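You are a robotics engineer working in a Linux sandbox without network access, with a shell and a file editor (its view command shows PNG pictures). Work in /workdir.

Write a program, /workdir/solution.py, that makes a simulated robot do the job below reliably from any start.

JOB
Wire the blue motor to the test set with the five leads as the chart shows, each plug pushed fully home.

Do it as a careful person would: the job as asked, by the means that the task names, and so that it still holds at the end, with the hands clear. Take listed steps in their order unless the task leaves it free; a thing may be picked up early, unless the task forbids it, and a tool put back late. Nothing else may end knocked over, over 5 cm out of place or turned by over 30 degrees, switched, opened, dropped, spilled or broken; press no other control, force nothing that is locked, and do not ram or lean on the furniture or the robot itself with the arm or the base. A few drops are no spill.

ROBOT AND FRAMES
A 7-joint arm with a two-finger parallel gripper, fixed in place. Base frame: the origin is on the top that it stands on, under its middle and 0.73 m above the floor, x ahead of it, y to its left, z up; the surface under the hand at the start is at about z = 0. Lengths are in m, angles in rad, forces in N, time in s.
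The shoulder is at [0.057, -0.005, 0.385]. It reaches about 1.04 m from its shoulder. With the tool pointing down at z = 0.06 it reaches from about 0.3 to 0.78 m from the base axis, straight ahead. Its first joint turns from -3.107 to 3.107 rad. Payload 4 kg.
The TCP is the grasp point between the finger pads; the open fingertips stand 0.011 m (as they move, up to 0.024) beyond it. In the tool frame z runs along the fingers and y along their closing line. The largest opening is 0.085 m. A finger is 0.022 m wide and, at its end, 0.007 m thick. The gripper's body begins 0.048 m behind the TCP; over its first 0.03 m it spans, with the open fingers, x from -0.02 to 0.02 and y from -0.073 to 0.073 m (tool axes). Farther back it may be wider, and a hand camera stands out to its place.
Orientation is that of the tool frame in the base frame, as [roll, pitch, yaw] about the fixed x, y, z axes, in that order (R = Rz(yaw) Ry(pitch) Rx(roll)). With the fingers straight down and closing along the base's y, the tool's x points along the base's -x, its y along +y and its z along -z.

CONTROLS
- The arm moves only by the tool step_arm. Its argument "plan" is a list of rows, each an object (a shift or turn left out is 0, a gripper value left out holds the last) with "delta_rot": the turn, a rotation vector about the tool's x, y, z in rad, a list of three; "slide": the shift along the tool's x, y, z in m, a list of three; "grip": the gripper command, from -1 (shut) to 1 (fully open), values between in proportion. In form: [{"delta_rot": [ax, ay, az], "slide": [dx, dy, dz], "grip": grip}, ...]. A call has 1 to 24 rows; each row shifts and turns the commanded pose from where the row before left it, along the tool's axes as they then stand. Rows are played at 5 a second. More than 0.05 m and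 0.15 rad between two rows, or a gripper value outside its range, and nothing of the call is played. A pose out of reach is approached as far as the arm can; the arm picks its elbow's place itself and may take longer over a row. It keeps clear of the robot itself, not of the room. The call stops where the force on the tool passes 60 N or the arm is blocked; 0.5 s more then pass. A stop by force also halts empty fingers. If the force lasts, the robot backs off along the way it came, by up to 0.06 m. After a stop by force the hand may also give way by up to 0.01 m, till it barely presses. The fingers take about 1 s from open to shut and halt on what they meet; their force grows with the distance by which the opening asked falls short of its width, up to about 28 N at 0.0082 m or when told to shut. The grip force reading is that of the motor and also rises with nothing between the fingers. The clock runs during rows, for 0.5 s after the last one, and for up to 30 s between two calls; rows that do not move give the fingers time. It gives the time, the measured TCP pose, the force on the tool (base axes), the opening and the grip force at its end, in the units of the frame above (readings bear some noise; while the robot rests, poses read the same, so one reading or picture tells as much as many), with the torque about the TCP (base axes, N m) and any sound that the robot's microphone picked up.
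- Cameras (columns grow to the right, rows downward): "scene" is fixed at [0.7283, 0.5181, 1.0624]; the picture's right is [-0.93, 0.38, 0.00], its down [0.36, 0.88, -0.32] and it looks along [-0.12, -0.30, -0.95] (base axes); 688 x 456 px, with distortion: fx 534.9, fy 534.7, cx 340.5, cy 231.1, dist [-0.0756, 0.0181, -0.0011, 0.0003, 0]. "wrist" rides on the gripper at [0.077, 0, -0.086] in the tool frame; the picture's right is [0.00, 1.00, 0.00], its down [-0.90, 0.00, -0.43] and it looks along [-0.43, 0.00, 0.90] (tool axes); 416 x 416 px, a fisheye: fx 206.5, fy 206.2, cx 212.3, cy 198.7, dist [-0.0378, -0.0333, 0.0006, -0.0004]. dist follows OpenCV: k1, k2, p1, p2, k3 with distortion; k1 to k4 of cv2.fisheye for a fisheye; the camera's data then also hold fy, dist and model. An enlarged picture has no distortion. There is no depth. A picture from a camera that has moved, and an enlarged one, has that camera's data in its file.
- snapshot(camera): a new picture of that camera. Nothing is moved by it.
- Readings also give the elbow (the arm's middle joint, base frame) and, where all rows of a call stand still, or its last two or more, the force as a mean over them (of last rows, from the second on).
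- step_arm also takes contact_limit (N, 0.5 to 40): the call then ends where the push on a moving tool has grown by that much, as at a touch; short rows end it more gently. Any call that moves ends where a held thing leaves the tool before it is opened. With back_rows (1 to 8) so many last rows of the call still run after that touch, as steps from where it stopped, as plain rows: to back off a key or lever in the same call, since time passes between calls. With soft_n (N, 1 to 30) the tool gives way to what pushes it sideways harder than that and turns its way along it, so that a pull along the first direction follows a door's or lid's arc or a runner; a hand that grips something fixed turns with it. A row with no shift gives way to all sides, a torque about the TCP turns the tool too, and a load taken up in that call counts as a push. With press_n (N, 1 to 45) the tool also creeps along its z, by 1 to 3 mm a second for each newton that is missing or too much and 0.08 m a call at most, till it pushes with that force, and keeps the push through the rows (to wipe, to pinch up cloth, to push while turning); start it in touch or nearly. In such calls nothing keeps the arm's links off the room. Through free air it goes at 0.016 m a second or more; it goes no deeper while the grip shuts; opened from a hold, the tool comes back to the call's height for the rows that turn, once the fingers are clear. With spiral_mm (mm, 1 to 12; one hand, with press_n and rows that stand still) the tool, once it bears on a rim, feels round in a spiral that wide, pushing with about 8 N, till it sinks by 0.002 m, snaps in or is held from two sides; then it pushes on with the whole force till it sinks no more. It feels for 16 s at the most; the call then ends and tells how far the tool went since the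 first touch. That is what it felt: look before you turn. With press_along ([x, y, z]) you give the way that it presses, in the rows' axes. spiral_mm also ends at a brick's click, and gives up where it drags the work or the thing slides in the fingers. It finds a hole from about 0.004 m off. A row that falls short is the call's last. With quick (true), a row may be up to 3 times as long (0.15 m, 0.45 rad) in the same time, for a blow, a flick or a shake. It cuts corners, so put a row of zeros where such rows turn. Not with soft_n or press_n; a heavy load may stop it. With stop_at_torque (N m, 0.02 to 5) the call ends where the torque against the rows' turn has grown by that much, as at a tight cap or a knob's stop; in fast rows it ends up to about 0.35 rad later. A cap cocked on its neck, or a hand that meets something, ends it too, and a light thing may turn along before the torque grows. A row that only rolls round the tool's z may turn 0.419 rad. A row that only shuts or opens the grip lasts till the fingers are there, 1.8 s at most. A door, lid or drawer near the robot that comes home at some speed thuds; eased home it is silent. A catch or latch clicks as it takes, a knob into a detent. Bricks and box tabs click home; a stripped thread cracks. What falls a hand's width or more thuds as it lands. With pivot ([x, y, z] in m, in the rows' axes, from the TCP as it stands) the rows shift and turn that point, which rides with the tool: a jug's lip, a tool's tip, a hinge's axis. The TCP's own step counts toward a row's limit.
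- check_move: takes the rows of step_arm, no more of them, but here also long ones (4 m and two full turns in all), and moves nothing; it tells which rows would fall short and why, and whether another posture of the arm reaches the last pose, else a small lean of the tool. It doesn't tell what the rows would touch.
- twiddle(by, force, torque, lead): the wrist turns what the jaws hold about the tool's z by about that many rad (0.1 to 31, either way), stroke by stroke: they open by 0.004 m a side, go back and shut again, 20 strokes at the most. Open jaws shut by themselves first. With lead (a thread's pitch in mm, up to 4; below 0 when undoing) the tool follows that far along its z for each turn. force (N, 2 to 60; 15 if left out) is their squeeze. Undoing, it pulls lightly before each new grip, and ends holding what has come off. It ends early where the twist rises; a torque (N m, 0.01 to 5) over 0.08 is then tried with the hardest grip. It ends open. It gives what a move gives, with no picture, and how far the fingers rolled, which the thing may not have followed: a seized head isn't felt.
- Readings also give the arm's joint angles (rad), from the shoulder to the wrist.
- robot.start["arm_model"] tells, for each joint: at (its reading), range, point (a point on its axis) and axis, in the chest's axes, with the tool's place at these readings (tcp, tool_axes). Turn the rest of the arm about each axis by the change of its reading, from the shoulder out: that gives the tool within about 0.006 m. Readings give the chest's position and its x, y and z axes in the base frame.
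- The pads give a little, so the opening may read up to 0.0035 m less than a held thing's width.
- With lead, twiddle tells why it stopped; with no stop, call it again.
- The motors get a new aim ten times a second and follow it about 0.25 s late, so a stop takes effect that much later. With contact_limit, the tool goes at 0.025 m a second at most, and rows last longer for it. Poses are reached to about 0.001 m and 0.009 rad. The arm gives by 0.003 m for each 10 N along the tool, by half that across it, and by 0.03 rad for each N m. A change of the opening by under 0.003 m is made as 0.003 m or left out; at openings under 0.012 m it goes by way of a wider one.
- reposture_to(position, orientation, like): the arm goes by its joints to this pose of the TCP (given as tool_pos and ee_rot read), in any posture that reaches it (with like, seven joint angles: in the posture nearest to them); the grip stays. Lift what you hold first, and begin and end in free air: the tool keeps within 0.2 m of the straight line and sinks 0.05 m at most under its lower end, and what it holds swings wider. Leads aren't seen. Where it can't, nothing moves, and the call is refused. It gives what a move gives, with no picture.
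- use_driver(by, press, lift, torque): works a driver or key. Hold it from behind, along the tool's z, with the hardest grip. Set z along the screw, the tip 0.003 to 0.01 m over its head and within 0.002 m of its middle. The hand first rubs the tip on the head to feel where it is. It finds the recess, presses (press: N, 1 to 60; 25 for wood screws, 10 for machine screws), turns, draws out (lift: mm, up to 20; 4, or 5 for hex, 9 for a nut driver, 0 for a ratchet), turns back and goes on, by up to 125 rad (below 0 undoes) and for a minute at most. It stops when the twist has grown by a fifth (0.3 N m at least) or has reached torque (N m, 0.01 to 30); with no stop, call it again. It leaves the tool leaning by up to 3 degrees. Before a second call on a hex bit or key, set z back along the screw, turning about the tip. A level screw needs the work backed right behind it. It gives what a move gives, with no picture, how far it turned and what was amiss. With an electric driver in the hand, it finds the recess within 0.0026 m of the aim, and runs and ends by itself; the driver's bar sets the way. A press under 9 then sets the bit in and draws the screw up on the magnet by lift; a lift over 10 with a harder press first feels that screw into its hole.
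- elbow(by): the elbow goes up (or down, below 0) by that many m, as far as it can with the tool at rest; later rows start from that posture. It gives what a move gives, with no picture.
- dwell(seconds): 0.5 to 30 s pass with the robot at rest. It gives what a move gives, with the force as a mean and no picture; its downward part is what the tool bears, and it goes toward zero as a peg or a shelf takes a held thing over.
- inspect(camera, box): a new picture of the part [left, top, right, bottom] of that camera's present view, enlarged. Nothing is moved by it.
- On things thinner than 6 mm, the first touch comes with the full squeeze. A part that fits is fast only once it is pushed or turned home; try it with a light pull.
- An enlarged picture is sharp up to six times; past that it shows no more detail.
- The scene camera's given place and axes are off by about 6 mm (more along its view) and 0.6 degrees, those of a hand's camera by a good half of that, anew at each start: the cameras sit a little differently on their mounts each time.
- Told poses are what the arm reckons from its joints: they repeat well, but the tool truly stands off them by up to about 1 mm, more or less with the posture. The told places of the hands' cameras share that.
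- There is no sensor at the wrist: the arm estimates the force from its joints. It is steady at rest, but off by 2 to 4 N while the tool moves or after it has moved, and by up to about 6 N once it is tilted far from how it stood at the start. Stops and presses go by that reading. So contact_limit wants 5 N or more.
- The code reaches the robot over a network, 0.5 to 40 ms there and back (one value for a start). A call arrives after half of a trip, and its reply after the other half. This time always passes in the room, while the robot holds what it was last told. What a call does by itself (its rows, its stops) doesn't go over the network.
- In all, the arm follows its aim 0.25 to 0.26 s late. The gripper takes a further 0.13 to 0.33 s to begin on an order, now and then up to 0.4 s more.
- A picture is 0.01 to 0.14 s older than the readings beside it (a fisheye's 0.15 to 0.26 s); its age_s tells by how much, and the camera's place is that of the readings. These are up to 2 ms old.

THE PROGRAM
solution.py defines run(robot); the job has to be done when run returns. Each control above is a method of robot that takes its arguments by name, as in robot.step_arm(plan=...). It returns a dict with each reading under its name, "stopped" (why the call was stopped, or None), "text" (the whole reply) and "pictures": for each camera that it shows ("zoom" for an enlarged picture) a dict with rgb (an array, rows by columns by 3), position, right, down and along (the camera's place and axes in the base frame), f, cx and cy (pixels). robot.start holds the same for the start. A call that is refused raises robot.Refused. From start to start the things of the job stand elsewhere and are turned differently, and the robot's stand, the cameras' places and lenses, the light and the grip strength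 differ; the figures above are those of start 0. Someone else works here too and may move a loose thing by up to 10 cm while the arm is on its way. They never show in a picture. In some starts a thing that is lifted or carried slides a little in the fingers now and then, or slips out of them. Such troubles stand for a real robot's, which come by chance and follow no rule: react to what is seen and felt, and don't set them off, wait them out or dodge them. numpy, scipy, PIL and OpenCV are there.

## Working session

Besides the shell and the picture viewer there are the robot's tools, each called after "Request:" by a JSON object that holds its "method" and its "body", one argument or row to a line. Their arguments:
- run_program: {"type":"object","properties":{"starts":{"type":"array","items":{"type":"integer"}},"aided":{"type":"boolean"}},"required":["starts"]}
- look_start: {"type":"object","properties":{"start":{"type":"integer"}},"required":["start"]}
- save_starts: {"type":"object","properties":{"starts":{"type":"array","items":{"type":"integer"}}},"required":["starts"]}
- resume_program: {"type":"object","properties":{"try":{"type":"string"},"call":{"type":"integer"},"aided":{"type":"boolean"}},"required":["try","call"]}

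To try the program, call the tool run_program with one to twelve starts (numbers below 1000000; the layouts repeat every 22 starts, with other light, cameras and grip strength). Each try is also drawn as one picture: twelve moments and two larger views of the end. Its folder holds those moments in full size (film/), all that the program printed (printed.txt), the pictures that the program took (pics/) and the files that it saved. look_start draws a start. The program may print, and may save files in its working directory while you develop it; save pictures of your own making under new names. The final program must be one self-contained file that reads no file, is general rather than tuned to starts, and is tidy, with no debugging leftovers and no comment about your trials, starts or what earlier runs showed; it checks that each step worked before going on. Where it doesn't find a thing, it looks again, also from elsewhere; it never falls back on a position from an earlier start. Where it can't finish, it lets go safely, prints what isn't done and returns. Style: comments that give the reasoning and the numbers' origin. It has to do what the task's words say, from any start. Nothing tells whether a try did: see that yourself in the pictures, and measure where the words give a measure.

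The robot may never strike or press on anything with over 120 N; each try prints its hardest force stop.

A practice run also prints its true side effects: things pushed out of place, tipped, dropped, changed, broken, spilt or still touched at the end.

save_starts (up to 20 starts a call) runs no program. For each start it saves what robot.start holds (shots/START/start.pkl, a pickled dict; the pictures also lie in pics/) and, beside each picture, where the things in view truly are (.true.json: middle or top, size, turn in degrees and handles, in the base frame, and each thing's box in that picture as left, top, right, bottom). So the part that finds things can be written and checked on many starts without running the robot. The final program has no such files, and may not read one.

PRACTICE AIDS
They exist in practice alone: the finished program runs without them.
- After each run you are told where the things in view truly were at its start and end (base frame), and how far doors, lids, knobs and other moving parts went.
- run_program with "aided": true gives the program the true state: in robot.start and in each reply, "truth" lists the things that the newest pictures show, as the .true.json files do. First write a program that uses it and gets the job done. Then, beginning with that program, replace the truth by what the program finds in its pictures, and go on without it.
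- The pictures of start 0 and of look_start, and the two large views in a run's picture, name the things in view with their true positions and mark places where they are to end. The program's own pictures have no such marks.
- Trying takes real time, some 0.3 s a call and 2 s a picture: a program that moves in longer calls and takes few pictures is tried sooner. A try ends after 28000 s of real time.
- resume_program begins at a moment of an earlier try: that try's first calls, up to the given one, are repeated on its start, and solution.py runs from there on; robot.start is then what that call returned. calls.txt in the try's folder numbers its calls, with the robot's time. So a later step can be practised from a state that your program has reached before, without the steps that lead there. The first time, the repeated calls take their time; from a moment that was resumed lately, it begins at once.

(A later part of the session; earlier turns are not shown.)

Request:
{"method": "run_program", "body": {
  "starts": [0,5,13,20],
  "aided": true
}}

```text
start 0: the program ran to its end; ended at 73 s after 55 calls; force stops 0; side effects: none; picture: runs/012_start0/film.png
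truly, at the start (base frame, m): red test lead middle [0.563, 0.268, 0.002]; red plug middle [0.873, 0.281, 0.006], turned 30.0 degrees; red plug middle [0.254, 0.255, 0.006], turned 52.0 degrees; black test lead middle [0.631, 0.202, 0.003]; black plug middle [0.939, 0.188, 0.006], turned 84.0 degrees; black plug middle [0.326, 0.225, 0.006], turned -75.0 degrees; yellow test lead middle [0.492, 0.32, 0.002]; yellow plug middle [0.801, 0.315, 0.006], turned 62.0 degrees; yellow plug middle [0.182, 0.325, 0.006], turned 51.0 degrees; blue test lead middle [0.461, 0.215, 0.002]; blue plug middle [0.765, 0.227, 0.006], turned 109.0 degrees; blue plug middle [0.155, 0.202, 0.006], turned 93.0 degrees; green test lead middle [0.488, 0.289, 0.002]; green plug middle [0.796, 0.298, 0.006], turned 91.0 degrees; green plug middle [0.179, 0.295, 0.006], turned 80.0 degrees; blue motor middle [0.384, 0.061, 0.069], turned 164.0 degrees
truly, at the end (base frame, m): red test lead middle [0.563, 0.268, 0.002]; red plug middle [0.873, 0.281, 0.006], turned 30.0 degrees; red plug middle [0.254, 0.255, 0.006], turned 52.0 degrees; black test lead middle [0.631, 0.202, 0.003]; black plug middle [0.939, 0.188, 0.006], turned 84.0 degrees; black plug middle [0.326, 0.225, 0.006], turned -75.0 degrees; yellow test lead middle [0.492, 0.32, 0.002]; yellow plug middle [0.801, 0.315, 0.006], turned 62.0 degrees; yellow plug middle [0.182, 0.325, 0.006], turned 51.0 degrees; blue test lead middle [0.461, 0.215, 0.002]; blue plug middle [0.765, 0.227, 0.006], turned 109.0 degrees; blue plug middle [0.155, 0.202, 0.006], turned 93.0 degrees; green test lead middle [0.488, 0.289, 0.002]; green plug middle [0.796, 0.298, 0.006], turned 91.0 degrees; green plug middle [0.179, 0.295, 0.006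], turned 80.0 degrees; motor test set middle [0.667, 0.066, 0.035], turned -172.0 degrees

start 5: the program ran to its end; ended at 104 s after 66 calls; force stops 0; side effects: none; picture: runs/012_start5/film.png
truly, at the start (base frame, m): red test lead middle [0.601, -0.034, 0.003]; red plug middle [0.81, -0.262, 0.006], turned -60.0 degrees; red plug middle [0.395, 0.198, 0.007], turned 127.0 degrees; black test lead middle [0.489, -0.033, 0.003]; black plug middle [0.718, -0.24, 0.006], turned 42.0 degrees; black plug middle [0.263, 0.178, 0.006], turned -126.0 degrees; yellow test lead middle [0.672, -0.024, 0.002]; yellow plug middle [0.869, -0.263, 0.006], turned 22.0 degrees; yellow plug middle [0.474, 0.213, 0.006], turned -4.0 degrees; blue test lead middle [0.581, -0.128, 0.002]; blue plug middle [0.769, -0.365, 0.006], turned -73.0 degrees; blue plug middle [0.407, 0.115, 0.006], turned 44.0 degrees; green test lead middle [0.546, 0.054, 0.002]; green plug middle [0.788, -0.139, 0.007], turned 145.0 degrees; green plug middle [0.312, 0.255, 0.006], turned 39.0 degrees; blue motor middle [0.344, -0.05, 0.069], turned 144.0 degrees
truly, at the end (base frame, m): red test lead middle [0.601, -0.034, 0.003]; red plug middle [0.81, -0.262, 0.006], turned -60.0 degrees; red plug middle [0.395, 0.198, 0.007], turned 127.0 degrees; black test lead middle [0.489, -0.033, 0.003]; black plug middle [0.718, -0.24, 0.006], turned 42.0 degrees; black plug middle [0.263, 0.178, 0.006], turned -126.0 degrees; yellow test lead middle [0.672, -0.024, 0.002]; yellow plug middle [0.869, -0.263, 0.006], turned 22.0 degrees; yellow plug middle [0.474, 0.213, 0.006], turned -4.0 degrees; blue test lead middle [0.581, -0.128, 0.002]; blue plug middle [0.769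, -0.365, 0.006], turned -73.0 degrees; blue plug middle [0.407, 0.115, 0.006], turned 44.0 degrees; green test lead middle [0.546, 0.054, 0.002]; green plug middle [0.788, -0.139, 0.007], turned 145.0 degrees; green plug middle [0.312, 0.255, 0.006], turned 39.0 degrees; motor test set middle [0.536, -0.251, 0.035], turned 128.0 degrees

start 13: the program ran to its end; ended at 85 s after 60 calls; force stops 0; side effects: none; picture: runs/012_start13/film.png
truly, at the start (base frame, m): red test lead middle [0.47, 0.303, 0.003]; red plug middle [0.779, 0.307, 0.006], turned -80.0 degrees; red plug middle [0.16, 0.306, 0.006], turned 84.0 degrees; black test lead middle [0.55, 0.184, 0.002]; black plug middle [0.852, 0.115, 0.006], turned -104.0 degrees; black plug middle [0.248, 0.25, 0.011], turned -62.0 degrees; yellow test lead middle [0.593, 0.362, 0.002]; yellow plug middle [0.902, 0.351, 0.006], turned 61.0 degrees; yellow plug middle [0.283, 0.372, 0.006], turned 49.0 degrees; blue test lead middle [0.428, 0.27, 0.003]; blue plug middle [0.733, 0.26, 0.006], turned 102.0 degrees; blue plug middle [0.127, 0.27, 0.006], turned 94.0 degrees; green test lead middle [0.435, 0.295, 0.002]; green plug middle [0.738, 0.341, 0.006], turned 64.0 degrees; green plug middle [0.137, 0.221, 0.006], turned 69.0 degrees; blue motor middle [0.326, 0.154, 0.069], turned -179.0 degrees
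truly, at the end (base frame, m): red test lead middle [0.47, 0.303, 0.003]; red plug middle [0.779, 0.307, 0.006], turned -80.0 degrees; red plug middle [0.16, 0.306, 0.006], turned 84.0 degrees; black test lead middle [0.55, 0.184, 0.002]; black plug middle [0.852, 0.115, 0.006], turned -104.0 degrees; black plug middle [0.248, 0.25, 0.011], turned -62.0 degrees; yellow test lead middle [0.593, 0.362, 0.002]; yellow plug middle [0.902, 0.351, 0.006], turned 61.0 degrees; yellow plug middle [0.283, 0.372, 0.006], turned 49.0 degrees; blue test lead middle [0.428, 0.27, 0.003]; blue plug middle [0.733, 0.26, 0.006], turned 102.0 degrees; blue plug middle [0.127, 0.27, 0.006], turned 94.0 degrees; green test lead middle [0.435, 0.295, 0.002]; green plug middle [0.738, 0.341, 0.006], turned 64.0 degrees; green plug middle [0.137, 0.221, 0.006], turned 69.0 degrees; motor test set middle [0.613, 0.139, 0.038], turned 179.0 degrees

start 20: the program ran to its end; ended at 85 s after 54 calls; force stops 0; side effects: none; picture: runs/012_start20/film.png
truly, at the start (base frame, m): red test lead middle [0.538, 0.395, 0.002]; red plug middle [0.847, 0.388, 0.006], turned 48.0 degrees; red plug middle [0.229, 0.403, 0.006], turned 38.0 degrees; black test lead middle [0.476, 0.339, 0.002]; black plug middle [0.785, 0.346, 0.006], turned 62.0 degrees; black plug middle [0.166, 0.333, 0.006], turned 72.0 degrees; yellow test lead middle [0.527, 0.44, 0.004]; yellow plug middle [0.834, 0.427, 0.006], turned 83.0 degrees; yellow plug middle [0.222, 0.473, 0.007], turned 172.0 degrees; blue test lead middle [0.386, 0.363, 0.002]; blue plug middle [0.696, 0.372, 0.006], turned 60.0 degrees; blue plug middle [0.077, 0.352, 0.006], turned 78.0 degrees; green test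 lead middle [0.419, 0.458, 0.002]; green plug middle [0.723, 0.453, 0.006], turned 29.0 degrees; green plug middle [0.112, 0.454, 0.006], turned 90.0 degrees; wiring chart middle [0.606, -0.018, 0.133], turned 173.0 degrees
truly, at the end (base frame, m): red test lead middle [0.538, 0.395, 0.002]; red plug middle [0.847, 0.388, 0.006], turned 48.0 degrees; red plug middle [0.229, 0.403, 0.006], turned 38.0 degrees; black test lead middle [0.476, 0.339, 0.002]; black plug middle [0.785, 0.346, 0.006], turned 62.0 degrees; black plug middle [0.166, 0.333, 0.006], turned 72.0 degrees; yellow test lead middle [0.527, 0.44, 0.004]; yellow plug middle [0.834, 0.427, 0.006], turned 83.0 degrees; yellow plug middle [0.222, 0.473, 0.007], turned 172.0 degrees; blue test lead middle [0.386, 0.363, 0.002]; blue plug middle [0.696, 0.372, 0.006], turned 60.0 degrees; blue plug middle [0.077, 0.352, 0.006], turned 78.0 degrees; green test lead middle [0.419, 0.458, 0.002]; green plug middle [0.723, 0.453, 0.006], turned 29.0 degrees; green plug middle [0.112, 0.454, 0.006], turned 90.0 degrees; motor test set middle [0.604, 0.228, 0.035], turned -174.0 degrees
```

```bash
cd /workdir && ls && cat src/a_base.py
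```

```text
__pycache__
build.sh
dev.py
exp.py
hand.py
mont.py
ortho.py
pics
rec.py
runs
shots
sol.py
solution.py
src
start0
t.py
v
"""Wire the blue motor to the test set with the five leads.

The plugs lie flat but go in upright.  Each is therefore gripped with the hand
leaning back over its cable; a quarter turn later the plug hangs pin down, with
the hand leaning behind the sockets and the cable falling away to the front.
Everything is found with the wrist camera, whose mount is first measured on the
socket rings.  Poses are 4 x 4 matrices; lengths are in m, angles in rad.
"""
import itertools

import cv2
import numpy as np
from scipy.optimize import least_squares
from scipy.spatial.transform import Rotation

rad = np.radians
UP = np.array([0.0, 0.0, 1.0])

# The chart: lead colour -> (test set socket, motor socket).  The order suits the
# motor: the hand leans over its back row, so the front row (Z1, U2) comes first,
# and cables run off toward the test set, so that side of each row comes first.
CHART = {"yellow": ("CAP", "Z1"), "black": ("N1", "U2"), "red": ("L", "U1"),
         "blue": ("N2", "Z2"), "green": ("PE", "E")}

# Device frames sit in the middle of the socket panel: u (x) along the socket rows,
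# v (y) toward the front, z up.  Sizes were measured in enlarged pictures.
MOTOR_SOCKETS = {"U1": (0.038, -0.018), "Z2": (0.0, -0.018), "E": (-0.038, -0.018),
                 "Z1": (0.019, 0.018), "U2": (-0.019, 0.018)}
SET_SOCKETS = {"L": (0.08, 0.037), "N1": (0.04, 0.037), "CAP": (0.0, 0.037),
               "N2": (-0.04, 0.037), "PE": (-0.08, 0.037)}
MOTOR_HEIGHT, SET_HEIGHT = 0.138, 0.070
RING_RADIUS = 0.0085

# A plug's frame sits on the front face of its eight-sided body, z along the pin.
PLUG_RADIUS, BODY, TAPER, PIN = 0.0065, 0.031, 0.008, 0.016
CABLE_LENGTH, CABLE_RADIUS = 0.58, 0.002

# Tool frame: the camera is on its +x side.  Nearly shut, the pads end 0.024 m
# beyond the TCP; they are 0.022 m wide and 0.007 m thick there.
TIP_Z, PAD_HALF, PAD_THICK = 0.024, 0.011, 0.007
CAMERA_AT = np.array([0.077, 0.0, -0.086])
FULL_GAP = 0.085
# Angle between tool and pin.  At 42 degrees the hand clears the table by 0.04 m at
# the pick-up, and the camera clears the panel by as much at the socket.
SLANT = rad(42)
SAFE_Z = 0.30           # TCP height at which the hand passes over the chart (0.265 m)


class Trouble(Exception):
    """A step didn't work; the caller looks again and makes a new attempt."""


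# ---------------------------------------------------------------- geometry

def turn(vector):
    return Rotation.from_rotvec(vector).as_matrix()


def rotvec(matrix):
    return Rotation.from_matrix(matrix).as_rotvec()


def frame(position=(0, 0, 0), rotation=np.eye(3)):
    pose = np.eye(4)
    pose[:3, :3], pose[:3, 3] = rotation, position
    return pose


def flat_frame(x, y, z, yaw):
    return frame((x, y, z), turn(UP * yaw))


def nudge(change):
    """The small motion given by three shifts and a rotation vector."""
    return frame(change[:3], turn(change[3:]))


def inverse(pose):
    return frame(-pose[:3, :3].T @ pose[:3, 3], pose[:3, :3].T)


def apply(pose, points):
    return np.asarray(points, float) @ pose[:3, :3].T + pose[:3, 3]


def shifted(pose, shift):
    return frame(pose[:3, 3] + shift, pose[:3, :3])


def raised_to(pose, z):
    return shifted(pose, UP * max(0.0, z - pose[2, 3]))


def blend(a, b, part):
    between = turn(part * rotvec(a[:3, :3].T @ b[:3, :3]))
    return frame(a[:3, 3] + part * (b[:3, 3] - a[:3, 3]), a[:3, :3] @ between)


def apart(a, b):
    """Distance and angle between two poses."""
    return np.linalg.norm(b[:3, 3] - a[:3, 3]), np.linalg.norm(rotvec(a[:3, :3].T @ b[:3, :3]))


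def in_steps(start, way, step=0.04, angle=0.13):
    """The poses after `start` on straight lines through `way`."""
    poses = []
    for a, b in zip([start] + list(way), way):
        distance, swing = apart(a, b)
        count = int(max(1, np.ceil(distance / step), np.ceil(swing / angle)))
        poses += [blend(a, b, (i + 1) / count) for i in range(count)]
    return poses


def bearing(vector):
    return np.arctan2(vector[1], vector[0])


def wrap(angle):
    return (angle + np.pi) % (2 * np.pi) - np.pi


def hand_rotation(side, tilt):
    """Fingers down with the camera toward the bearing `side`, then tilted that way."""
    return turn(UP * side) @ np.diag([1.0, -1.0, -1.0]) @ turn([0, tilt, 0])


def lying_plug(x, y, yaw, z=PLUG_RADIUS):
    """A plug flat on the bench, with its x up and its pin toward the bearing `yaw`."""
    return frame((x, y, z), hand_rotation(yaw, np.pi / 2))


# ---------------------------------------------------------------- what the hand can hit

def hand_points(gap):
    """Points on the hand's outline, 0.01 m apart or less, in the tool frame."""
    inner = gap / 2
    # Blocks as (x from, x to, y from, y to, z from, z to), mirrored in y; taken from
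    # side and front views of the hand.
    blocks = [(-PAD_HALF, PAD_HALF, inner, inner + PAD_THICK, 0.014, TIP_Z),
              (-PAD_HALF, PAD_HALF, inner, inner + 0.013, -0.015, 0.014),
              (-0.015, 0.015, inner, inner + 0.034, -0.030, -0.015),
              (-0.015, 0.015, inner, 0.050 + inner / 2, -0.048, -0.030),
              (-0.016, 0.016, 0.0, 0.065 + inner / 5, -0.085, -0.048),
              (-0.021, 0.021, 0.0, 0.043, -0.103, -0.060),
              (-0.055, -0.032, 0.0, 0.022, -0.127, -0.084),     # box opposite the camera
              (0.063, 0.099, 0.0, 0.014, -0.120, -0.084),       # camera
              (0.035, 0.079, 0.0, 0.047, -0.167, -0.139)]       # vision module
    points = []
    for block in blocks:
        axes = [np.linspace(a, b, int(np.ceil((b - a) / 0.01)) + 1)
                for a, b in zip(block[::2], block[1::2])]
        grid = np.array(list(itertools.product(*axes)))
        on_face = np.isclose(grid, block[::2]) | np.isclose(grid, block[1::2])
        points += [grid[on_face.sum(1) >= 2] * (1, side, 1) for side in (1, -1)]
    around = np.linspace(0, 2 * np.pi, 16, endpoint=False)
    points += [np.c_[0.039 * np.cos(around), 0.039 * np.sin(around), np.full(16, z)]
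               for z in np.arange(-0.103, -0.26, -0.015)]
    return np.vstack(points)


class Box:
    def __init__(self, pose, low, high):
        low, high = np.array(low, float), np.array(high, float)
        self.pose = pose @ frame((low + high) / 2)
        self.half = (high - low) / 2

    def distance(self, points):
        out = np.abs((points - self.pose[:3, 3]) @ self.pose[:3, :3]) - self.half
        return np.linalg.norm(np.maximum(out, 0), axis=-1) + np.minimum(out.max(-1), 0)

    def corners(self):
        return apply(self.pose, self.half * list(itertools.product((-1, 1), repeat=3)))


def clearance(boxes, points):
    return np.min([box.distance(points) for box in boxes], axis=0)


def hand_clearance(boxes, poses, gap):
    """For each tool pose, the least distance from the hand to the boxes."""
    poses = np.asarray(poses)
    points = hand_points(gap) @ poses[:, :3, :3].transpose(0, 2, 1) + poses[:, None, :3, 3]
    return clearance(boxes, points).min(1)


# The robot's own stand (plate and pole) is fixed in the base frame.
STAND = [Box(frame(), (-0.10, -0.135, 0.0), (0.135, 0.225, 0.105)),
         Box(frame(), (-0.085, 0.135, 0.1), (-0.025, 0.195, 1.2))]
BENCH = Box(frame(), (-2, -2, -1), (2, 2, 0))


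class Device:
    """The motor or the test set: its pose, its sockets and which of them are wired."""

    def __init__(self, name, height, sockets, solids):
        self.name, self.height, self.sockets, self.solids = name, height, sockets, solids
        self.pose = None
        self.wired = {}

    def socket(self, name):
        return self.pose @ frame((*self.sockets[name], 0))

    def boxes(self):
        return [Box(self.pose, low, high) for low, high in self.solids]

    def plug_boxes(self):
        """Seated plugs with the stiff first bit of their cables."""
        return [Box(self.socket(name), (-0.007, -0.007, 0), (0.007, 0.007, 0.055))
                for name in self.wired]


def new_motor():
    return Device("motor", MOTOR_HEIGHT, MOTOR_SOCKETS, [
        ((-0.058, -0.045, -0.04), (0.058, 0.045, 0.0)),           # terminal box
        ((-0.085, -0.058, -0.138), (0.113, 0.058, -0.045)),       # body, lower part
        ((-0.085, -0.042, -0.05), (0.113, 0.042, -0.02)),         # body, upper part
        ((-0.054, -0.062, -0.138), (0.054, 0.062, -0.128)),       # feet
        ((-0.114, -0.007, -0.086), (-0.08, 0.007, -0.071))])      # shaft


def new_test_set():
    return Device("test set", SET_HEIGHT, SET_SOCKETS, [((-0.12, -0.07, -0.07), (0.12, 0.07, 0.0))])


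# ---------------------------------------------------------------- the arm

class ArmModel:
    """Kinematics for many postures at once, to foresee where straight moves lead."""

    def __init__(self, start):
        model, chest = start["arm_model"], np.array(start["chest position"])
        self.at = np.array(model["at"])
        self.low, self.high = np.array(model["range"]).T
        self.points = np.array(model["point"]) + chest
        self.axes = np.array(model["axis"]) / np.linalg.norm(model["axis"], axis=1)[:, None]
        self.tool = frame(np.array(model["tcp"]) + chest,
                          Rotation.from_matrix(np.array(model["tool_axes"]).T).as_matrix())

    def forward(self, q):
        """Tool position and rotation, and each joint's point and axis."""
        rotation, shift = np.tile(np.eye(3), (len(q), 1, 1)), np.zeros((len(q), 3))
        points, axes = [], []
        for point, axis, angle in zip(self.points, self.axes, (q - self.at).T):
            points.append(rotation @ point + shift)
            axes.append(rotation @ axis)
            rotation = rotation @ turn(angle[:, None] * axis)
            shift = points[-1] - rotation @ point
        return (rotation @ self.tool[:3, 3] + shift, rotation @ self.tool[:3, :3],
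                np.stack(points, 1), np.stack(axes, 1))

    def solve(self, q, pose, rounds):
        """Least joint motion to the pose, as the robot does it; also tells who got there."""
        for _ in range(rounds):
            position, rotation, points, axes = self.forward(q)
            # Angles count as the arc that they make at 0.3 m, the length of the hand.
            error = np.c_[pose[:3, 3] - position, 0.3 * rotvec(pose[:3, :3] @ rotation.transpose(0, 2, 1))]
            jacobian = np.concatenate([np.cross(axes, position[:, None] - points), 0.3 * axes], 2)
            normal = jacobian.transpose(0, 2, 1) @ jacobian + 2e-4 * np.eye(6)
            step = (jacobian @ np.linalg.solve(normal, error[..., None]))[..., 0]
            step *= 0.4 / np.maximum(0.4, np.abs(step).max(1, keepdims=True))
            q = np.clip(q + step, self.low, self.high)
        return q, np.linalg.norm(error, axis=1) < 0.002

    def room(self, q, boxes):
        """Clearance of the links (0.05 m thick), and margin to the joints' ends."""
        points = self.forward(q)[2]
        links = np.stack([points[:, a] + part * (points[:, b] - points[:, a])
                          for a, b in ((2, 3), (3, 5), (5, 6)) for part in (0.25, 0.5, 0.75, 1.0)], 1)
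        return clearance(boxes, links).min(1) - 0.05, np.minimum(q - self.low, self.high - q).min(1)

    def follow(self, q, poses, boxes):
        """Postures at the end of the poses, and each run's merit (-inf where it fails)."""
        q, merit = q.copy(), np.full(len(q), np.inf)
        for pose in poses:
            alive = np.flatnonzero(merit > -np.inf)
            if not len(alive):
                break
            ahead, there = self.solve(q[alive], pose, 4)
            free, margin = self.room(ahead, boxes)
            # A leap of a joint means a singular posture, where the real arm may go another way.
            leap = np.abs(ahead - q[alive]).max(1)
            good = there & (free > 0.012) & (margin > 0.06) & (leap < 0.55)
            here = np.minimum.reduce([free / 0.08, margin / 0.35, (0.6 - leap) / 0.3, np.ones(len(alive))])
            merit[alive] = np.minimum(merit[alive], np.where(good, here, -np.inf))
            q[alive] = ahead
        return q, merit

    def postures(self, pose):
        """A spread of postures for the pose: elbow swung either way, wrist flipped or not."""
        toward = bearing(pose[:3, 3] - 0.3 * pose[:3, 2])
        seeds = np.array([(toward + 0.55 * swing, 0.8, swing, 1.5, roll, bend, spin)
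                          for swing in (-1.2, -0.6, 0.0, 0.6, 1.2) for roll in (-2.2, 0.0, 2.2)
                          for bend in (-1.0, 1.0) for spin in (-2.0, 0.0, 2.0)])
        q, there = self.solve(seeds, pose, 25)
        return q[there & (q[:, 1] > -0.3)]


class Arm:
    """The robot's controls in terms of poses."""

    def __init__(self, robot):
        self.robot = robot
        self.reading = robot.start
        self.model = ArmModel(robot.start)

    @property
    def pose(self):
        return frame(self.reading["tool_pos"], Rotation.from_euler("xyz", self.reading["ee_rot"]).as_matrix())

    @property
    def joints(self):
        return np.array([self.reading["joint angles"]])

    @property
    def gap(self):
        return self.reading["finger_gap"]

    @property
    def force(self):
        return np.array(self.reading["contact_force"])

    @staticmethod
    def rows(poses):
        steps = [inverse(a) @ b for a, b in zip(poses, poses[1:])]
        return [{"slide": step[:3, 3].tolist(), "delta_rot": rotvec(step[:3, :3]).tolist()} for step in steps]

    def play(self, rows, **options):
        """Play rows; False if the call was stopped."""
        self.reading = self.robot.step_arm(plan=rows, **options)
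        return not self.reading["stopped"]

    def attempt(self, way, step=0.04, angle=0.13, **options):
        """Go through the poses on straight lines; False if the arm was stopped on the way."""
        rows = self.rows([self.pose] + in_steps(self.pose, way, step, angle))
        return all(self.play(rows[i:i + 24], **options) for i in range(0, len(rows), 24))

    def move(self, way, **options):
        if not self.attempt(way, **options):
            raise Trouble(f"the arm stopped: {self.reading['stopped']}")
        distance, angle = apart(self.pose, way[-1])
        if distance > 0.008 or angle > 0.05:
            raise Trouble("the arm fell short")

    def settle_at(self, pose, within=0.0006):
        """Move, then take out what joint friction leaves (about 0.001 m)."""
        for _ in range(4):
            self.move([pose], step=0.02)
            if apart(self.pose, pose)[0] < within:
                break

    def reaches(self, way):
        """The robot's own verdict on a way from here; it knows its body better than the model."""
        return not self.robot.check_move(plan=self.rows([self.pose] + list(way))).get("would fall short")

    def open_to(self, gap):
        self.play([{"grip": 2 * gap / FULL_GAP - 1}])

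    def rest(self, seconds=0.5):
        self.reading = self.robot.dwell(seconds=seconds)

    def reposture(self, pose, joints):
        angles = Rotation.from_matrix(pose[:3, :3]).as_euler("xyz")
        try:
            self.reading = self.robot.reposture_to(position=pose[:3, 3].tolist(), orientation=angles.tolist(),
                                                   like=joints.tolist())
        except self.robot.Refused:
            return False
        if self.reading["stopped"]:
            raise Trouble(f"the arm stopped: {self.reading['stopped']}")
        return True

    def plan(self, way, boxes):
        """Ways to get from here to way[0] in a posture from which all the rest can be done.

        A list of postures for way[0], best first; None stands for a straight move.
        """
        model, rest = self.model, in_steps(way[0], way[1:])
        there = in_steps(self.pose, way[:1])
        straight, merit = model.follow(self.joints, there, boxes)
        straight_merit = model.follow(straight, [way[0]] + rest, boxes)[1][0] if merit[0] > 0 else -np.inf
        if hand_clearance(boxes, there, self.gap).min() < 0.01:
            straight_merit = -np.inf
        choices = [None] if straight_merit > 0.5 else []
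        if not choices:
            q = model.postures(way[0])
            merit = model.follow(q, [way[0]] + rest, boxes)[1]
            # Among equals: the elbow high, and little way to go.
            if len(q):
                merit += 0.5 * model.forward(q)[2][:, 3, 2] - 0.02 * np.abs(q - self.joints).sum(1)
            usable = (q[i] for i in np.argsort(-merit) if merit[i] > -np.inf and self.swing_is_clear(q[i], boxes))
            choices = list(itertools.islice(usable, 4)) + ([None] if straight_merit > 0 else [])
        return choices

    def swing_is_clear(self, joints, boxes):
        """Whether a move by joints from here to that posture keeps off everything."""
        q = self.joints + np.linspace(0, 1, 25)[1:, None] * (joints - self.joints)
        position, rotation = self.model.forward(q)[:2]
        poses = [frame(p, r) for p, r in zip(position, rotation)]
        return self.model.room(q, boxes)[0].min() > 0.015 and hand_clearance(boxes, poses, self.gap).min() > 0.015

    def travel(self, way, choices):
        """Go to way[0] by the first of the planned choices that the robot agrees with."""
        for joints in choices:
            if joints is None:
                if not self.reaches(way):
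                    continue
                self.move(way[:1])
                return True
            if self.reposture(way[0], joints) and (len(way) == 1 or self.reaches(way[1:])):
                return True
        return False
```

```bash
cd /workdir && cat src/b_see.py src/d_job.py
```

```text
# ---------------------------------------------------------------- pictures

class Picture:
    """A picture with its camera; `mount` corrects the told camera pose."""

    def __init__(self, data, mount):
        self.data, self.rgb = data, data["rgb"].astype(np.float32)
        axes = np.array([data["right"], data["down"], data["along"]]).T
        self.told = frame(data["position"], Rotation.from_matrix(axes).as_matrix())
        self.pose = self.told @ mount
        self.focal = np.array([data["f"], data.get("fy", data["f"])])
        self.centre = np.array([data["cx"], data["cy"]])

    def project(self, points):
        local = (np.asarray(points, float) - self.pose[:3, 3]) @ self.pose[:3, :3]
        off_axis = np.hypot(local[..., 0], local[..., 1]) + 1e-9
        angle = np.arctan2(off_axis, local[..., 2])
        if self.data.get("model") == "fisheye":
            radius = angle * np.polyval([*self.data["dist"][::-1], 1], angle ** 2)
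        else:
            radius = np.tan(angle)
        radius = np.where(angle < 1.15, radius, 50.0)      # the lens's circle ends at 66 degrees
        return local[..., :2] * (radius / off_axis)[..., None] * self.focal + self.centre

    def rays(self, pixels):
        """Directions in the camera's frame; for enlarged pictures, which have no distortion."""
        return np.c_[(pixels - self.centre) / self.focal, np.ones(len(pixels))]

    def shows(self, points):
        pixels = self.project(points)
        return np.all((pixels > 1) & (pixels < np.array(self.rgb.shape[1::-1]) - 2), axis=-1)

    def sample(self, points, image=None):
        """The picture (or an image of its size) at a two-dimensional array of points."""
        pixels = self.project(points).astype(np.float32)
        return cv2.remap(self.rgb if image is None else image, pixels[..., 0], pixels[..., 1], cv2.INTER_LINEAR)


def plane_grid(pose, half_u, half_v, pitch):
    """Points on a frame's x-y plane: columns along its x, rows along its y."""
    u, v = np.meshgrid(*[np.arange(-round(h / pitch), round(h / pitch) + 1) * pitch for h in (half_u, half_v)])
    return apply(pose, np.dstack([u, v, np.zeros_like(u)]))


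def meet_plane(camera, rays, plane):
    """Where a camera's rays meet a frame's x-y plane, in that frame."""
    local = inverse(plane) @ camera
    directions = rays @ local[:3, :3].T
    return local[:2, 3] - directions[:, :2] * (local[2, 3] / directions[:, 2:])


# ---------------------------------------------------------------- finding the panels

PAINT = {"red": (190, 50, 45), "black": (45, 45, 45), "yellow": (220, 190, 45),
         "blue": (50, 90, 180), "green": (60, 140, 70)}


def panel_sketch(device, pitch):
    """A drawing of a panel from above, with the grid of plane_grid."""
    is_motor = device.name == "motor"
    u, v = plane_grid(frame(), *((0.058, 0.046) if is_motor else (0.114, 0.064)), pitch)[..., :2].transpose(2, 0, 1)

    def patch(u0, v0, half_u, half_v):
        return (np.abs(u - u0) < half_u) & (np.abs(v - v0) < half_v)

    sketch = np.zeros(u.shape + (3,), np.float32)
    if is_motor:
        sketch[:] = (45, 85, 135)
        sketch[patch(0, 0, 0.055, 0.043)] = 60
    else:
        sketch[:] = 200
        for side in (-1, 1):        # the two meters: a dark frame round a light dial
            sketch[patch(side * 0.079, -0.032, 0.028, 0.025)] = 50
            sketch[patch(side * 0.079, -0.036, 0.025, 0.017)] = 205
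    for colour, (set_socket, motor_socket) in CHART.items():
        u0, v0 = device.sockets[motor_socket if is_motor else set_socket]
        sketch[np.hypot(u - u0, v - v0) < RING_RADIUS] = 160 if is_motor else PAINT[colour]
    return cv2.GaussianBlur(sketch, (0, 0), 0.8)


def match_panel(picture, device, centre, reach, yaws):
    """The panel's likeliest pose within `reach` of `centre`, and the correlation there."""
    pitch = 0.003
    sketch = panel_sketch(device, pitch)
    half = reach + 0.13
    top = cv2.GaussianBlur(picture.sample(plane_grid(frame((*centre[:2], device.height)), half, half, pitch / 2)),
                           (0, 0), 1.0)
    size = 2 * round(half / pitch) + 1
    best = (-1.0, None)
    for yaw in yaws:
        axes = 2 * turn(UP * yaw)[:2, :2]
        to_top = np.c_[axes, (len(top) - 1) / 2 - axes @ np.full(2, (size - 1) / 2)]
        turned = cv2.warpAffine(top, to_top, (size, size), flags=cv2.INTER_LINEAR | cv2.WARP_INVERSE_MAP,
                                borderValue=(128, 128, 128))
        # A faint chequer keeps the correlation finite where the picture is blank.
        turned[::2, ::2] += 8
        _, score, _, corner = cv2.minMaxLoc(cv2.matchTemplate(turned, sketch, cv2.TM_CCOEFF_NORMED))
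        if score > best[0]:
            middle = (np.array(corner) + (np.array(sketch.shape[1::-1]) - size) / 2) * pitch
            best = (score, flat_frame(*centre[:2], device.height, yaw) @ frame((*middle, 0)))
    return best


def ring_rays(picture, socket, reach):
    """Camera rays to the outer edge of the socket ring within `reach` of a pose, or None."""
    pitch = 0.0004
    if not picture.shows(socket[:3, 3]):
        return None
    grid = plane_grid(socket, reach + 0.011, reach + 0.011, pitch)
    # Square roots even out the contrast between lit and shaded parts.
    tones = np.sqrt(picture.rgb)
    top = cv2.GaussianBlur(picture.sample(grid, tones), (0, 0), 1.0)
    du, dv = cv2.Sobel(top, cv2.CV_32F, 1, 0), cv2.Sobel(top, cv2.CV_32F, 0, 1)
    # Each place votes with the slope across a circle round it; the sum is taken with
    # its sign, as a ring differs from the panel in the same way all round.
    span = 2 * round(reach / pitch) + 1
    around = np.linspace(0, 2 * np.pi, 48, endpoint=False)
    spokes = np.c_[np.cos(around), np.sin(around)]
    votes = np.zeros((span, span, 3), np.float32)
    for spoke in spokes:
        column, row = np.round((len(top) - span) / 2 + spoke * RING_RADIUS / pitch).astype(int)
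        window = np.s_[row:row + span, column:column + span]
        votes += np.clip(spoke[0] * du[window] + spoke[1] * dv[window], -5, 5)
    row, column = np.unravel_index(np.linalg.norm(votes, axis=2).argmax(), (span, span))
    contrast = votes[row, column] / (np.linalg.norm(votes[row, column]) + 1e-6)
    middle = (np.array([column, row]) - (span - 1) / 2) * pitch

    radii = RING_RADIUS + np.linspace(-0.002, 0.002, 41)
    local = middle + spokes[:, None] * radii[:, None]
    points = apply(socket, np.dstack([local, np.zeros(local.shape[:2])]))
    profile = picture.sample(points) @ contrast
    slope = np.gradient(cv2.GaussianBlur(profile, (0, 1), 2.5), axis=1)
    peak = slope[:, 3:-3].argmax(1) + 3
    before, at, after = (slope[np.arange(len(peak)), peak + k] for k in (-1, 0, 1))
    radius = radii[peak] + 1e-4 * np.clip((after - before) / (2 * (2 * at - before - after) + 1e-6), -1, 1)
    edge = middle + spokes * radius[:, None]
    clear = (at > max(0.5, 0.3 * np.median(at))) & picture.shows(points[:, -1])
    keep = clear
    for tolerance in (0.001, 0.0005, 0.0003):       # shed what doesn't lie on one circle
        if keep.sum() < 26:
            return None
        basis = np.c_[spokes, np.ones(len(spokes))]
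        keep = clear & (np.abs(basis @ np.linalg.lstsq(basis[keep], radius[keep], rcond=None)[0] - radius) < tolerance)
    if keep.sum() < 26 or abs(np.mean(radius[keep]) - RING_RADIUS) > 0.0009:
        return None
    return picture.rays(picture.project(apply(socket, np.c_[edge[keep], np.zeros(keep.sum())])))


def find_rings(picture, device, reach):
    rings = {name: ring_rays(picture, device.socket(name), reach) for name in device.sockets if name not in device.wired}
    return {name: rays for name, rays in rings.items() if rays is not None}


def ring_misfit(camera, panel, sockets, rings):
    return np.concatenate([np.linalg.norm(meet_plane(camera, rays, panel) - sockets[name], axis=1) - RING_RADIUS
                           for name, rays in rings.items()])


def fit_panel(picture, device, rings, slack):
    """The panel pose that puts the rings where they are seen, and the misfit that is left.

    `slack` is how far it may be from the known one: three shifts, three turns.
    """
    def misfit(change):
        return ring_misfit(picture.pose, device.pose @ nudge(change * slack), device.sockets, rings)

    # Edge points are good to 0.0001 m, but neighbours share their errors.
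    fit = least_squares(lambda change: np.r_[misfit(change) / 0.0003, change], np.zeros(6), loss="soft_l1")
    return device.pose @ nudge(fit.x * slack), np.sqrt(np.mean(misfit(fit.x) ** 2))


def calibrate(sightings):
    """The camera's mount and the devices' poses that explain all (picture, device, rings)."""
    devices = list(dict.fromkeys(device for _, device, _ in sightings))
    # Scales of the unknowns: the mount is told to about 0.0035 m and 0.006 rad; a device
    # stands on the bench, or with one side on a cable; told tool poses are good to 0.0005 m.
    mount_scale = np.r_[[0.0035] * 3, [0.006] * 3]
    device_scale = np.array([0.02, 0.02, 0.002, 0.02, 0.02, 0.1])
    view_scale = np.r_[[0.0004] * 3, [0.001] * 3]

    def unpack(x):
        x = x.reshape(-1, 6)
        poses = {device: flat_frame(*device.pose[:2, 3], device.height, bearing(device.pose[:3, 0]))
                 @ nudge(row * device_scale) for device, row in zip(devices, x[1:])}
        return nudge(x[0] * mount_scale), poses, x[1 + len(devices):]

    def misfit(x):
        mount, poses, views = unpack(x)
        return np.concatenate([
            ring_misfit(picture.told @ mount @ nudge(view * view_scale), poses[device], device.sockets, rings) / 0.0003
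            for (picture, device, rings), view in zip(sightings, views)] + [x])

    return unpack(least_squares(misfit, np.zeros(6 * (1 + len(devices) + len(sightings)))).x)[:2]


# ---------------------------------------------------------------- the job

CRUISE_Z = 0.25         # the lowest point of the hand passes over seated cables at this height
CAMERA_TILT = rad(25.5)  # the camera looks this far off the tool's z, toward the fingers


def aloft(pose):
    return shifted(pose, UP * max(0.0, CRUISE_Z - apply(pose, hand_points(0.02))[:, 2].min()))


def view_pose(target, distance, side, tilt, aim):
    """The tool pose that shows the target `aim` above the picture's middle, clear of the fingers."""
    rotation = hand_rotation(side, tilt)
    ray = np.array([np.sin(aim - CAMERA_TILT), 0, np.cos(aim - CAMERA_TILT)])
    return frame(target - rotation @ (CAMERA_AT + distance * ray), rotation)


class Cell:
    """What is known of the workplace, and the ways to look at it."""

    def __init__(self, robot):
        self.robot, self.arm = robot, Arm(robot)
        self.motor, self.test_set = new_motor(), new_test_set()
        self.devices = (self.motor, self.test_set)
        self.mount = np.eye(4)
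        self.lens = robot.start["pictures"]["wrist"]
        self.bench = None       # frame under the test set, x along the leads, y to the front
        self.backdrop = []

    def obstacles(self):
        boxes = STAND + self.backdrop
        for device in self.devices:
            if device.pose is not None:
                boxes = boxes + device.boxes() + device.plug_boxes()
        return boxes

    def set_bench(self, yaw):
        """Lay the bench frame, and keep the arm off the chart and the wall behind the devices."""
        self.bench = flat_frame(*self.test_set.pose[:2, 3], 0.0, yaw)
        # The chart (0.42 m wide, 0.265 m high) leans back by 33 degrees; at the worst its
        # foot is right behind the test set.
        foot = flat_frame(*self.test_set.pose[:2, 3], 0.0, bearing(self.test_set.pose[:3, 0]))
        chart = Box(foot @ frame((0, -0.085, 0), turn([rad(33), 0, 0])), (-0.3, -0.1, 0), (0.3, 0, 0.32))
        # The wall is 0.39 m or more behind the test set, and surely behind where the arm is.
        links = apply(inverse(self.bench), self.arm.model.forward(self.arm.joints)[2][0])
        wall = Box(self.bench, (-2, -2, -1), (2, min(-0.37, links[:, 1].min() - 0.08), 2))
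        self.backdrop = [chart, wall]

    def snapshot(self):
        return Picture(self.robot.snapshot(camera="wrist")["pictures"]["wrist"], self.mount)

    def enlarge(self, points):
        """An enlarged picture of the part of the wrist camera's view that holds the points."""
        # The camera's told place rides with the tool, so the lens's first picture tells the box.
        lens = Picture(self.lens, self.mount)
        lens.pose = self.arm.pose @ frame(CAMERA_AT, turn([0, -CAMERA_TILT, 0]) @ turn(UP * np.pi / 2)) @ self.mount
        # Beyond 125 px from the middle an undistorted picture spends its pixels on the rim.
        pixels = np.clip(lens.project(points), lens.centre - 125, lens.centre + 125)
        middle = (pixels.min(0) + pixels.max(0)) / 2
        half = max(np.ptp(pixels, axis=0).max() / 2, 35)       # six times is the sharpest
        middle = np.clip(middle, lens.centre - 125 + half, lens.centre + 125 - half)
        box = np.round(np.r_[middle - half, middle + half]).astype(int).tolist()
        return Picture(self.robot.inspect(camera="wrist", box=box)["pictures"]["zoom"], self.mount)

    def rise(self):
        above = aloft(self.arm.pose)
        if apart(self.arm.pose, above)[0] > 0.005:
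            self.arm.attempt([above])

    def go_to(self, poses):
        """Take the hand to the first of the poses that it can get to from above."""
        self.rise()
        boxes = self.obstacles() + [BENCH]
        for pose in poses:
            way = [aloft(pose), pose]
            if hand_clearance(boxes, in_steps(way[0], way), self.arm.gap).min() < 0.012:
                continue
            if self.arm.travel(way, self.arm.plan(way, boxes)):
                self.arm.move([pose])
                self.arm.rest()
                return True
        return False

    def look_down(self, target, distance, side, aim=rad(15)):
        """Put the camera over the target, with its side as near to `side` as the arm allows."""
        return self.go_to(view_pose(target, distance, side + rad(swing), CAMERA_TILT - aim + rad(lean), aim)
                          for lean in (0, 20, -20) for swing in (0, 45, -45, 90, -90, 180))

    def spot(self, device, picture, centre, reach):
        """Take the device's rough pose from a wide picture, if it shows there."""
        score, pose = match_panel(picture, device, centre, reach, rad(np.arange(-180, 180, 6)))
        # A panel in full view correlates by 0.6 to 0.8, other things by 0.45 at most.
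        if score > 0.5:
            device.pose = match_panel(picture, device, pose[:3, 3], 0.02,
                                      bearing(pose[:3, 0]) + rad(np.arange(-6, 6.1, 1.5)))[1]
        return score > 0.5

    def find_devices(self):
        """Rough poses of both devices, from the first picture or from high above the bench."""
        picture, centre = Picture(self.lens, self.mount), np.array([0.45, 0.1, 0.1])
        lookouts = iter([(15, 0.5, 0), (-20, 0.5, 0), (50, 0.45, 0), (0, 0.6, -90), (0, 0.4, -90), (-60, 0.45, 0)])
        while not all([device.pose is not None or self.spot(device, picture, centre, 0.35) for device in self.devices]):
            toward, radius, side = next(lookouts, (None,) * 3)
            if toward is None:
                raise Trouble("the motor or the test set is nowhere to be seen")
            centre = np.array([radius * np.cos(rad(toward)), radius * np.sin(rad(toward)), 0.1])
            self.look_down(centre, 0.37, rad(toward + side))
            picture = self.snapshot()
        across = self.test_set.pose[:3, 3] - self.motor.pose[:3, 3]
        self.set_bench(bearing(across / np.linalg.norm(across) + self.motor.pose[:3, 0] + self.test_set.pose[:3, 0]))

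    def read_rings(self, device, reach):
        """An enlarged picture of the device's free sockets, and the rings found in it."""
        picture = self.enlarge(np.vstack([apply(device.socket(name), np.array([(-1, -1, 0), (1, 1, 0), (-1, 1, 0), (1, -1, 0)]) * (0.01 + reach))
                                          for name in device.sockets if name not in device.wired]))
        return picture, find_rings(picture, device, reach)

    def survey(self):
        """Find both devices and measure the camera's mount on their rings."""
        self.find_devices()
        # Views from several sides and slants tell a shifted camera from a shifted device.
        views = [(self.test_set, 0, 20), (self.test_set, -90, -25), (self.test_set, -90, 20),
                 (self.motor, -90, -25), (self.motor, 0, 20), (self.motor, 90, 20), (self.motor, -90, 40)]
        sightings = []
        for device, side, tilt in views:
            middle = apply(device.pose, (*np.mean(list(device.sockets.values()), axis=0), 0))
            side = bearing(device.pose[:3, 0]) + rad(side)
            if not self.go_to(view_pose(middle, 0.21, side + rad(swing), rad(tilt), rad(10)) for swing in (0, 30, -30)):
                continue
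            picture, rings = self.read_rings(device, 0.012)
            if len(rings) >= 4:
                pose, misfit = fit_panel(picture, device, rings, np.array([0.01, 0.01, 0.003, 0.01, 0.01, 0.1]))
                if misfit < 0.0004:
                    device.pose = pose
                    sightings.append((picture, device, rings))
        if any(sum(seen is device for _, seen, _ in sightings) < 2 for device in self.devices):
            raise Trouble("too few good views of the sockets")
        self.mount, poses = calibrate(sightings)
        for device, pose in poses.items():
            device.pose = pose
        self.sightings = sightings
```

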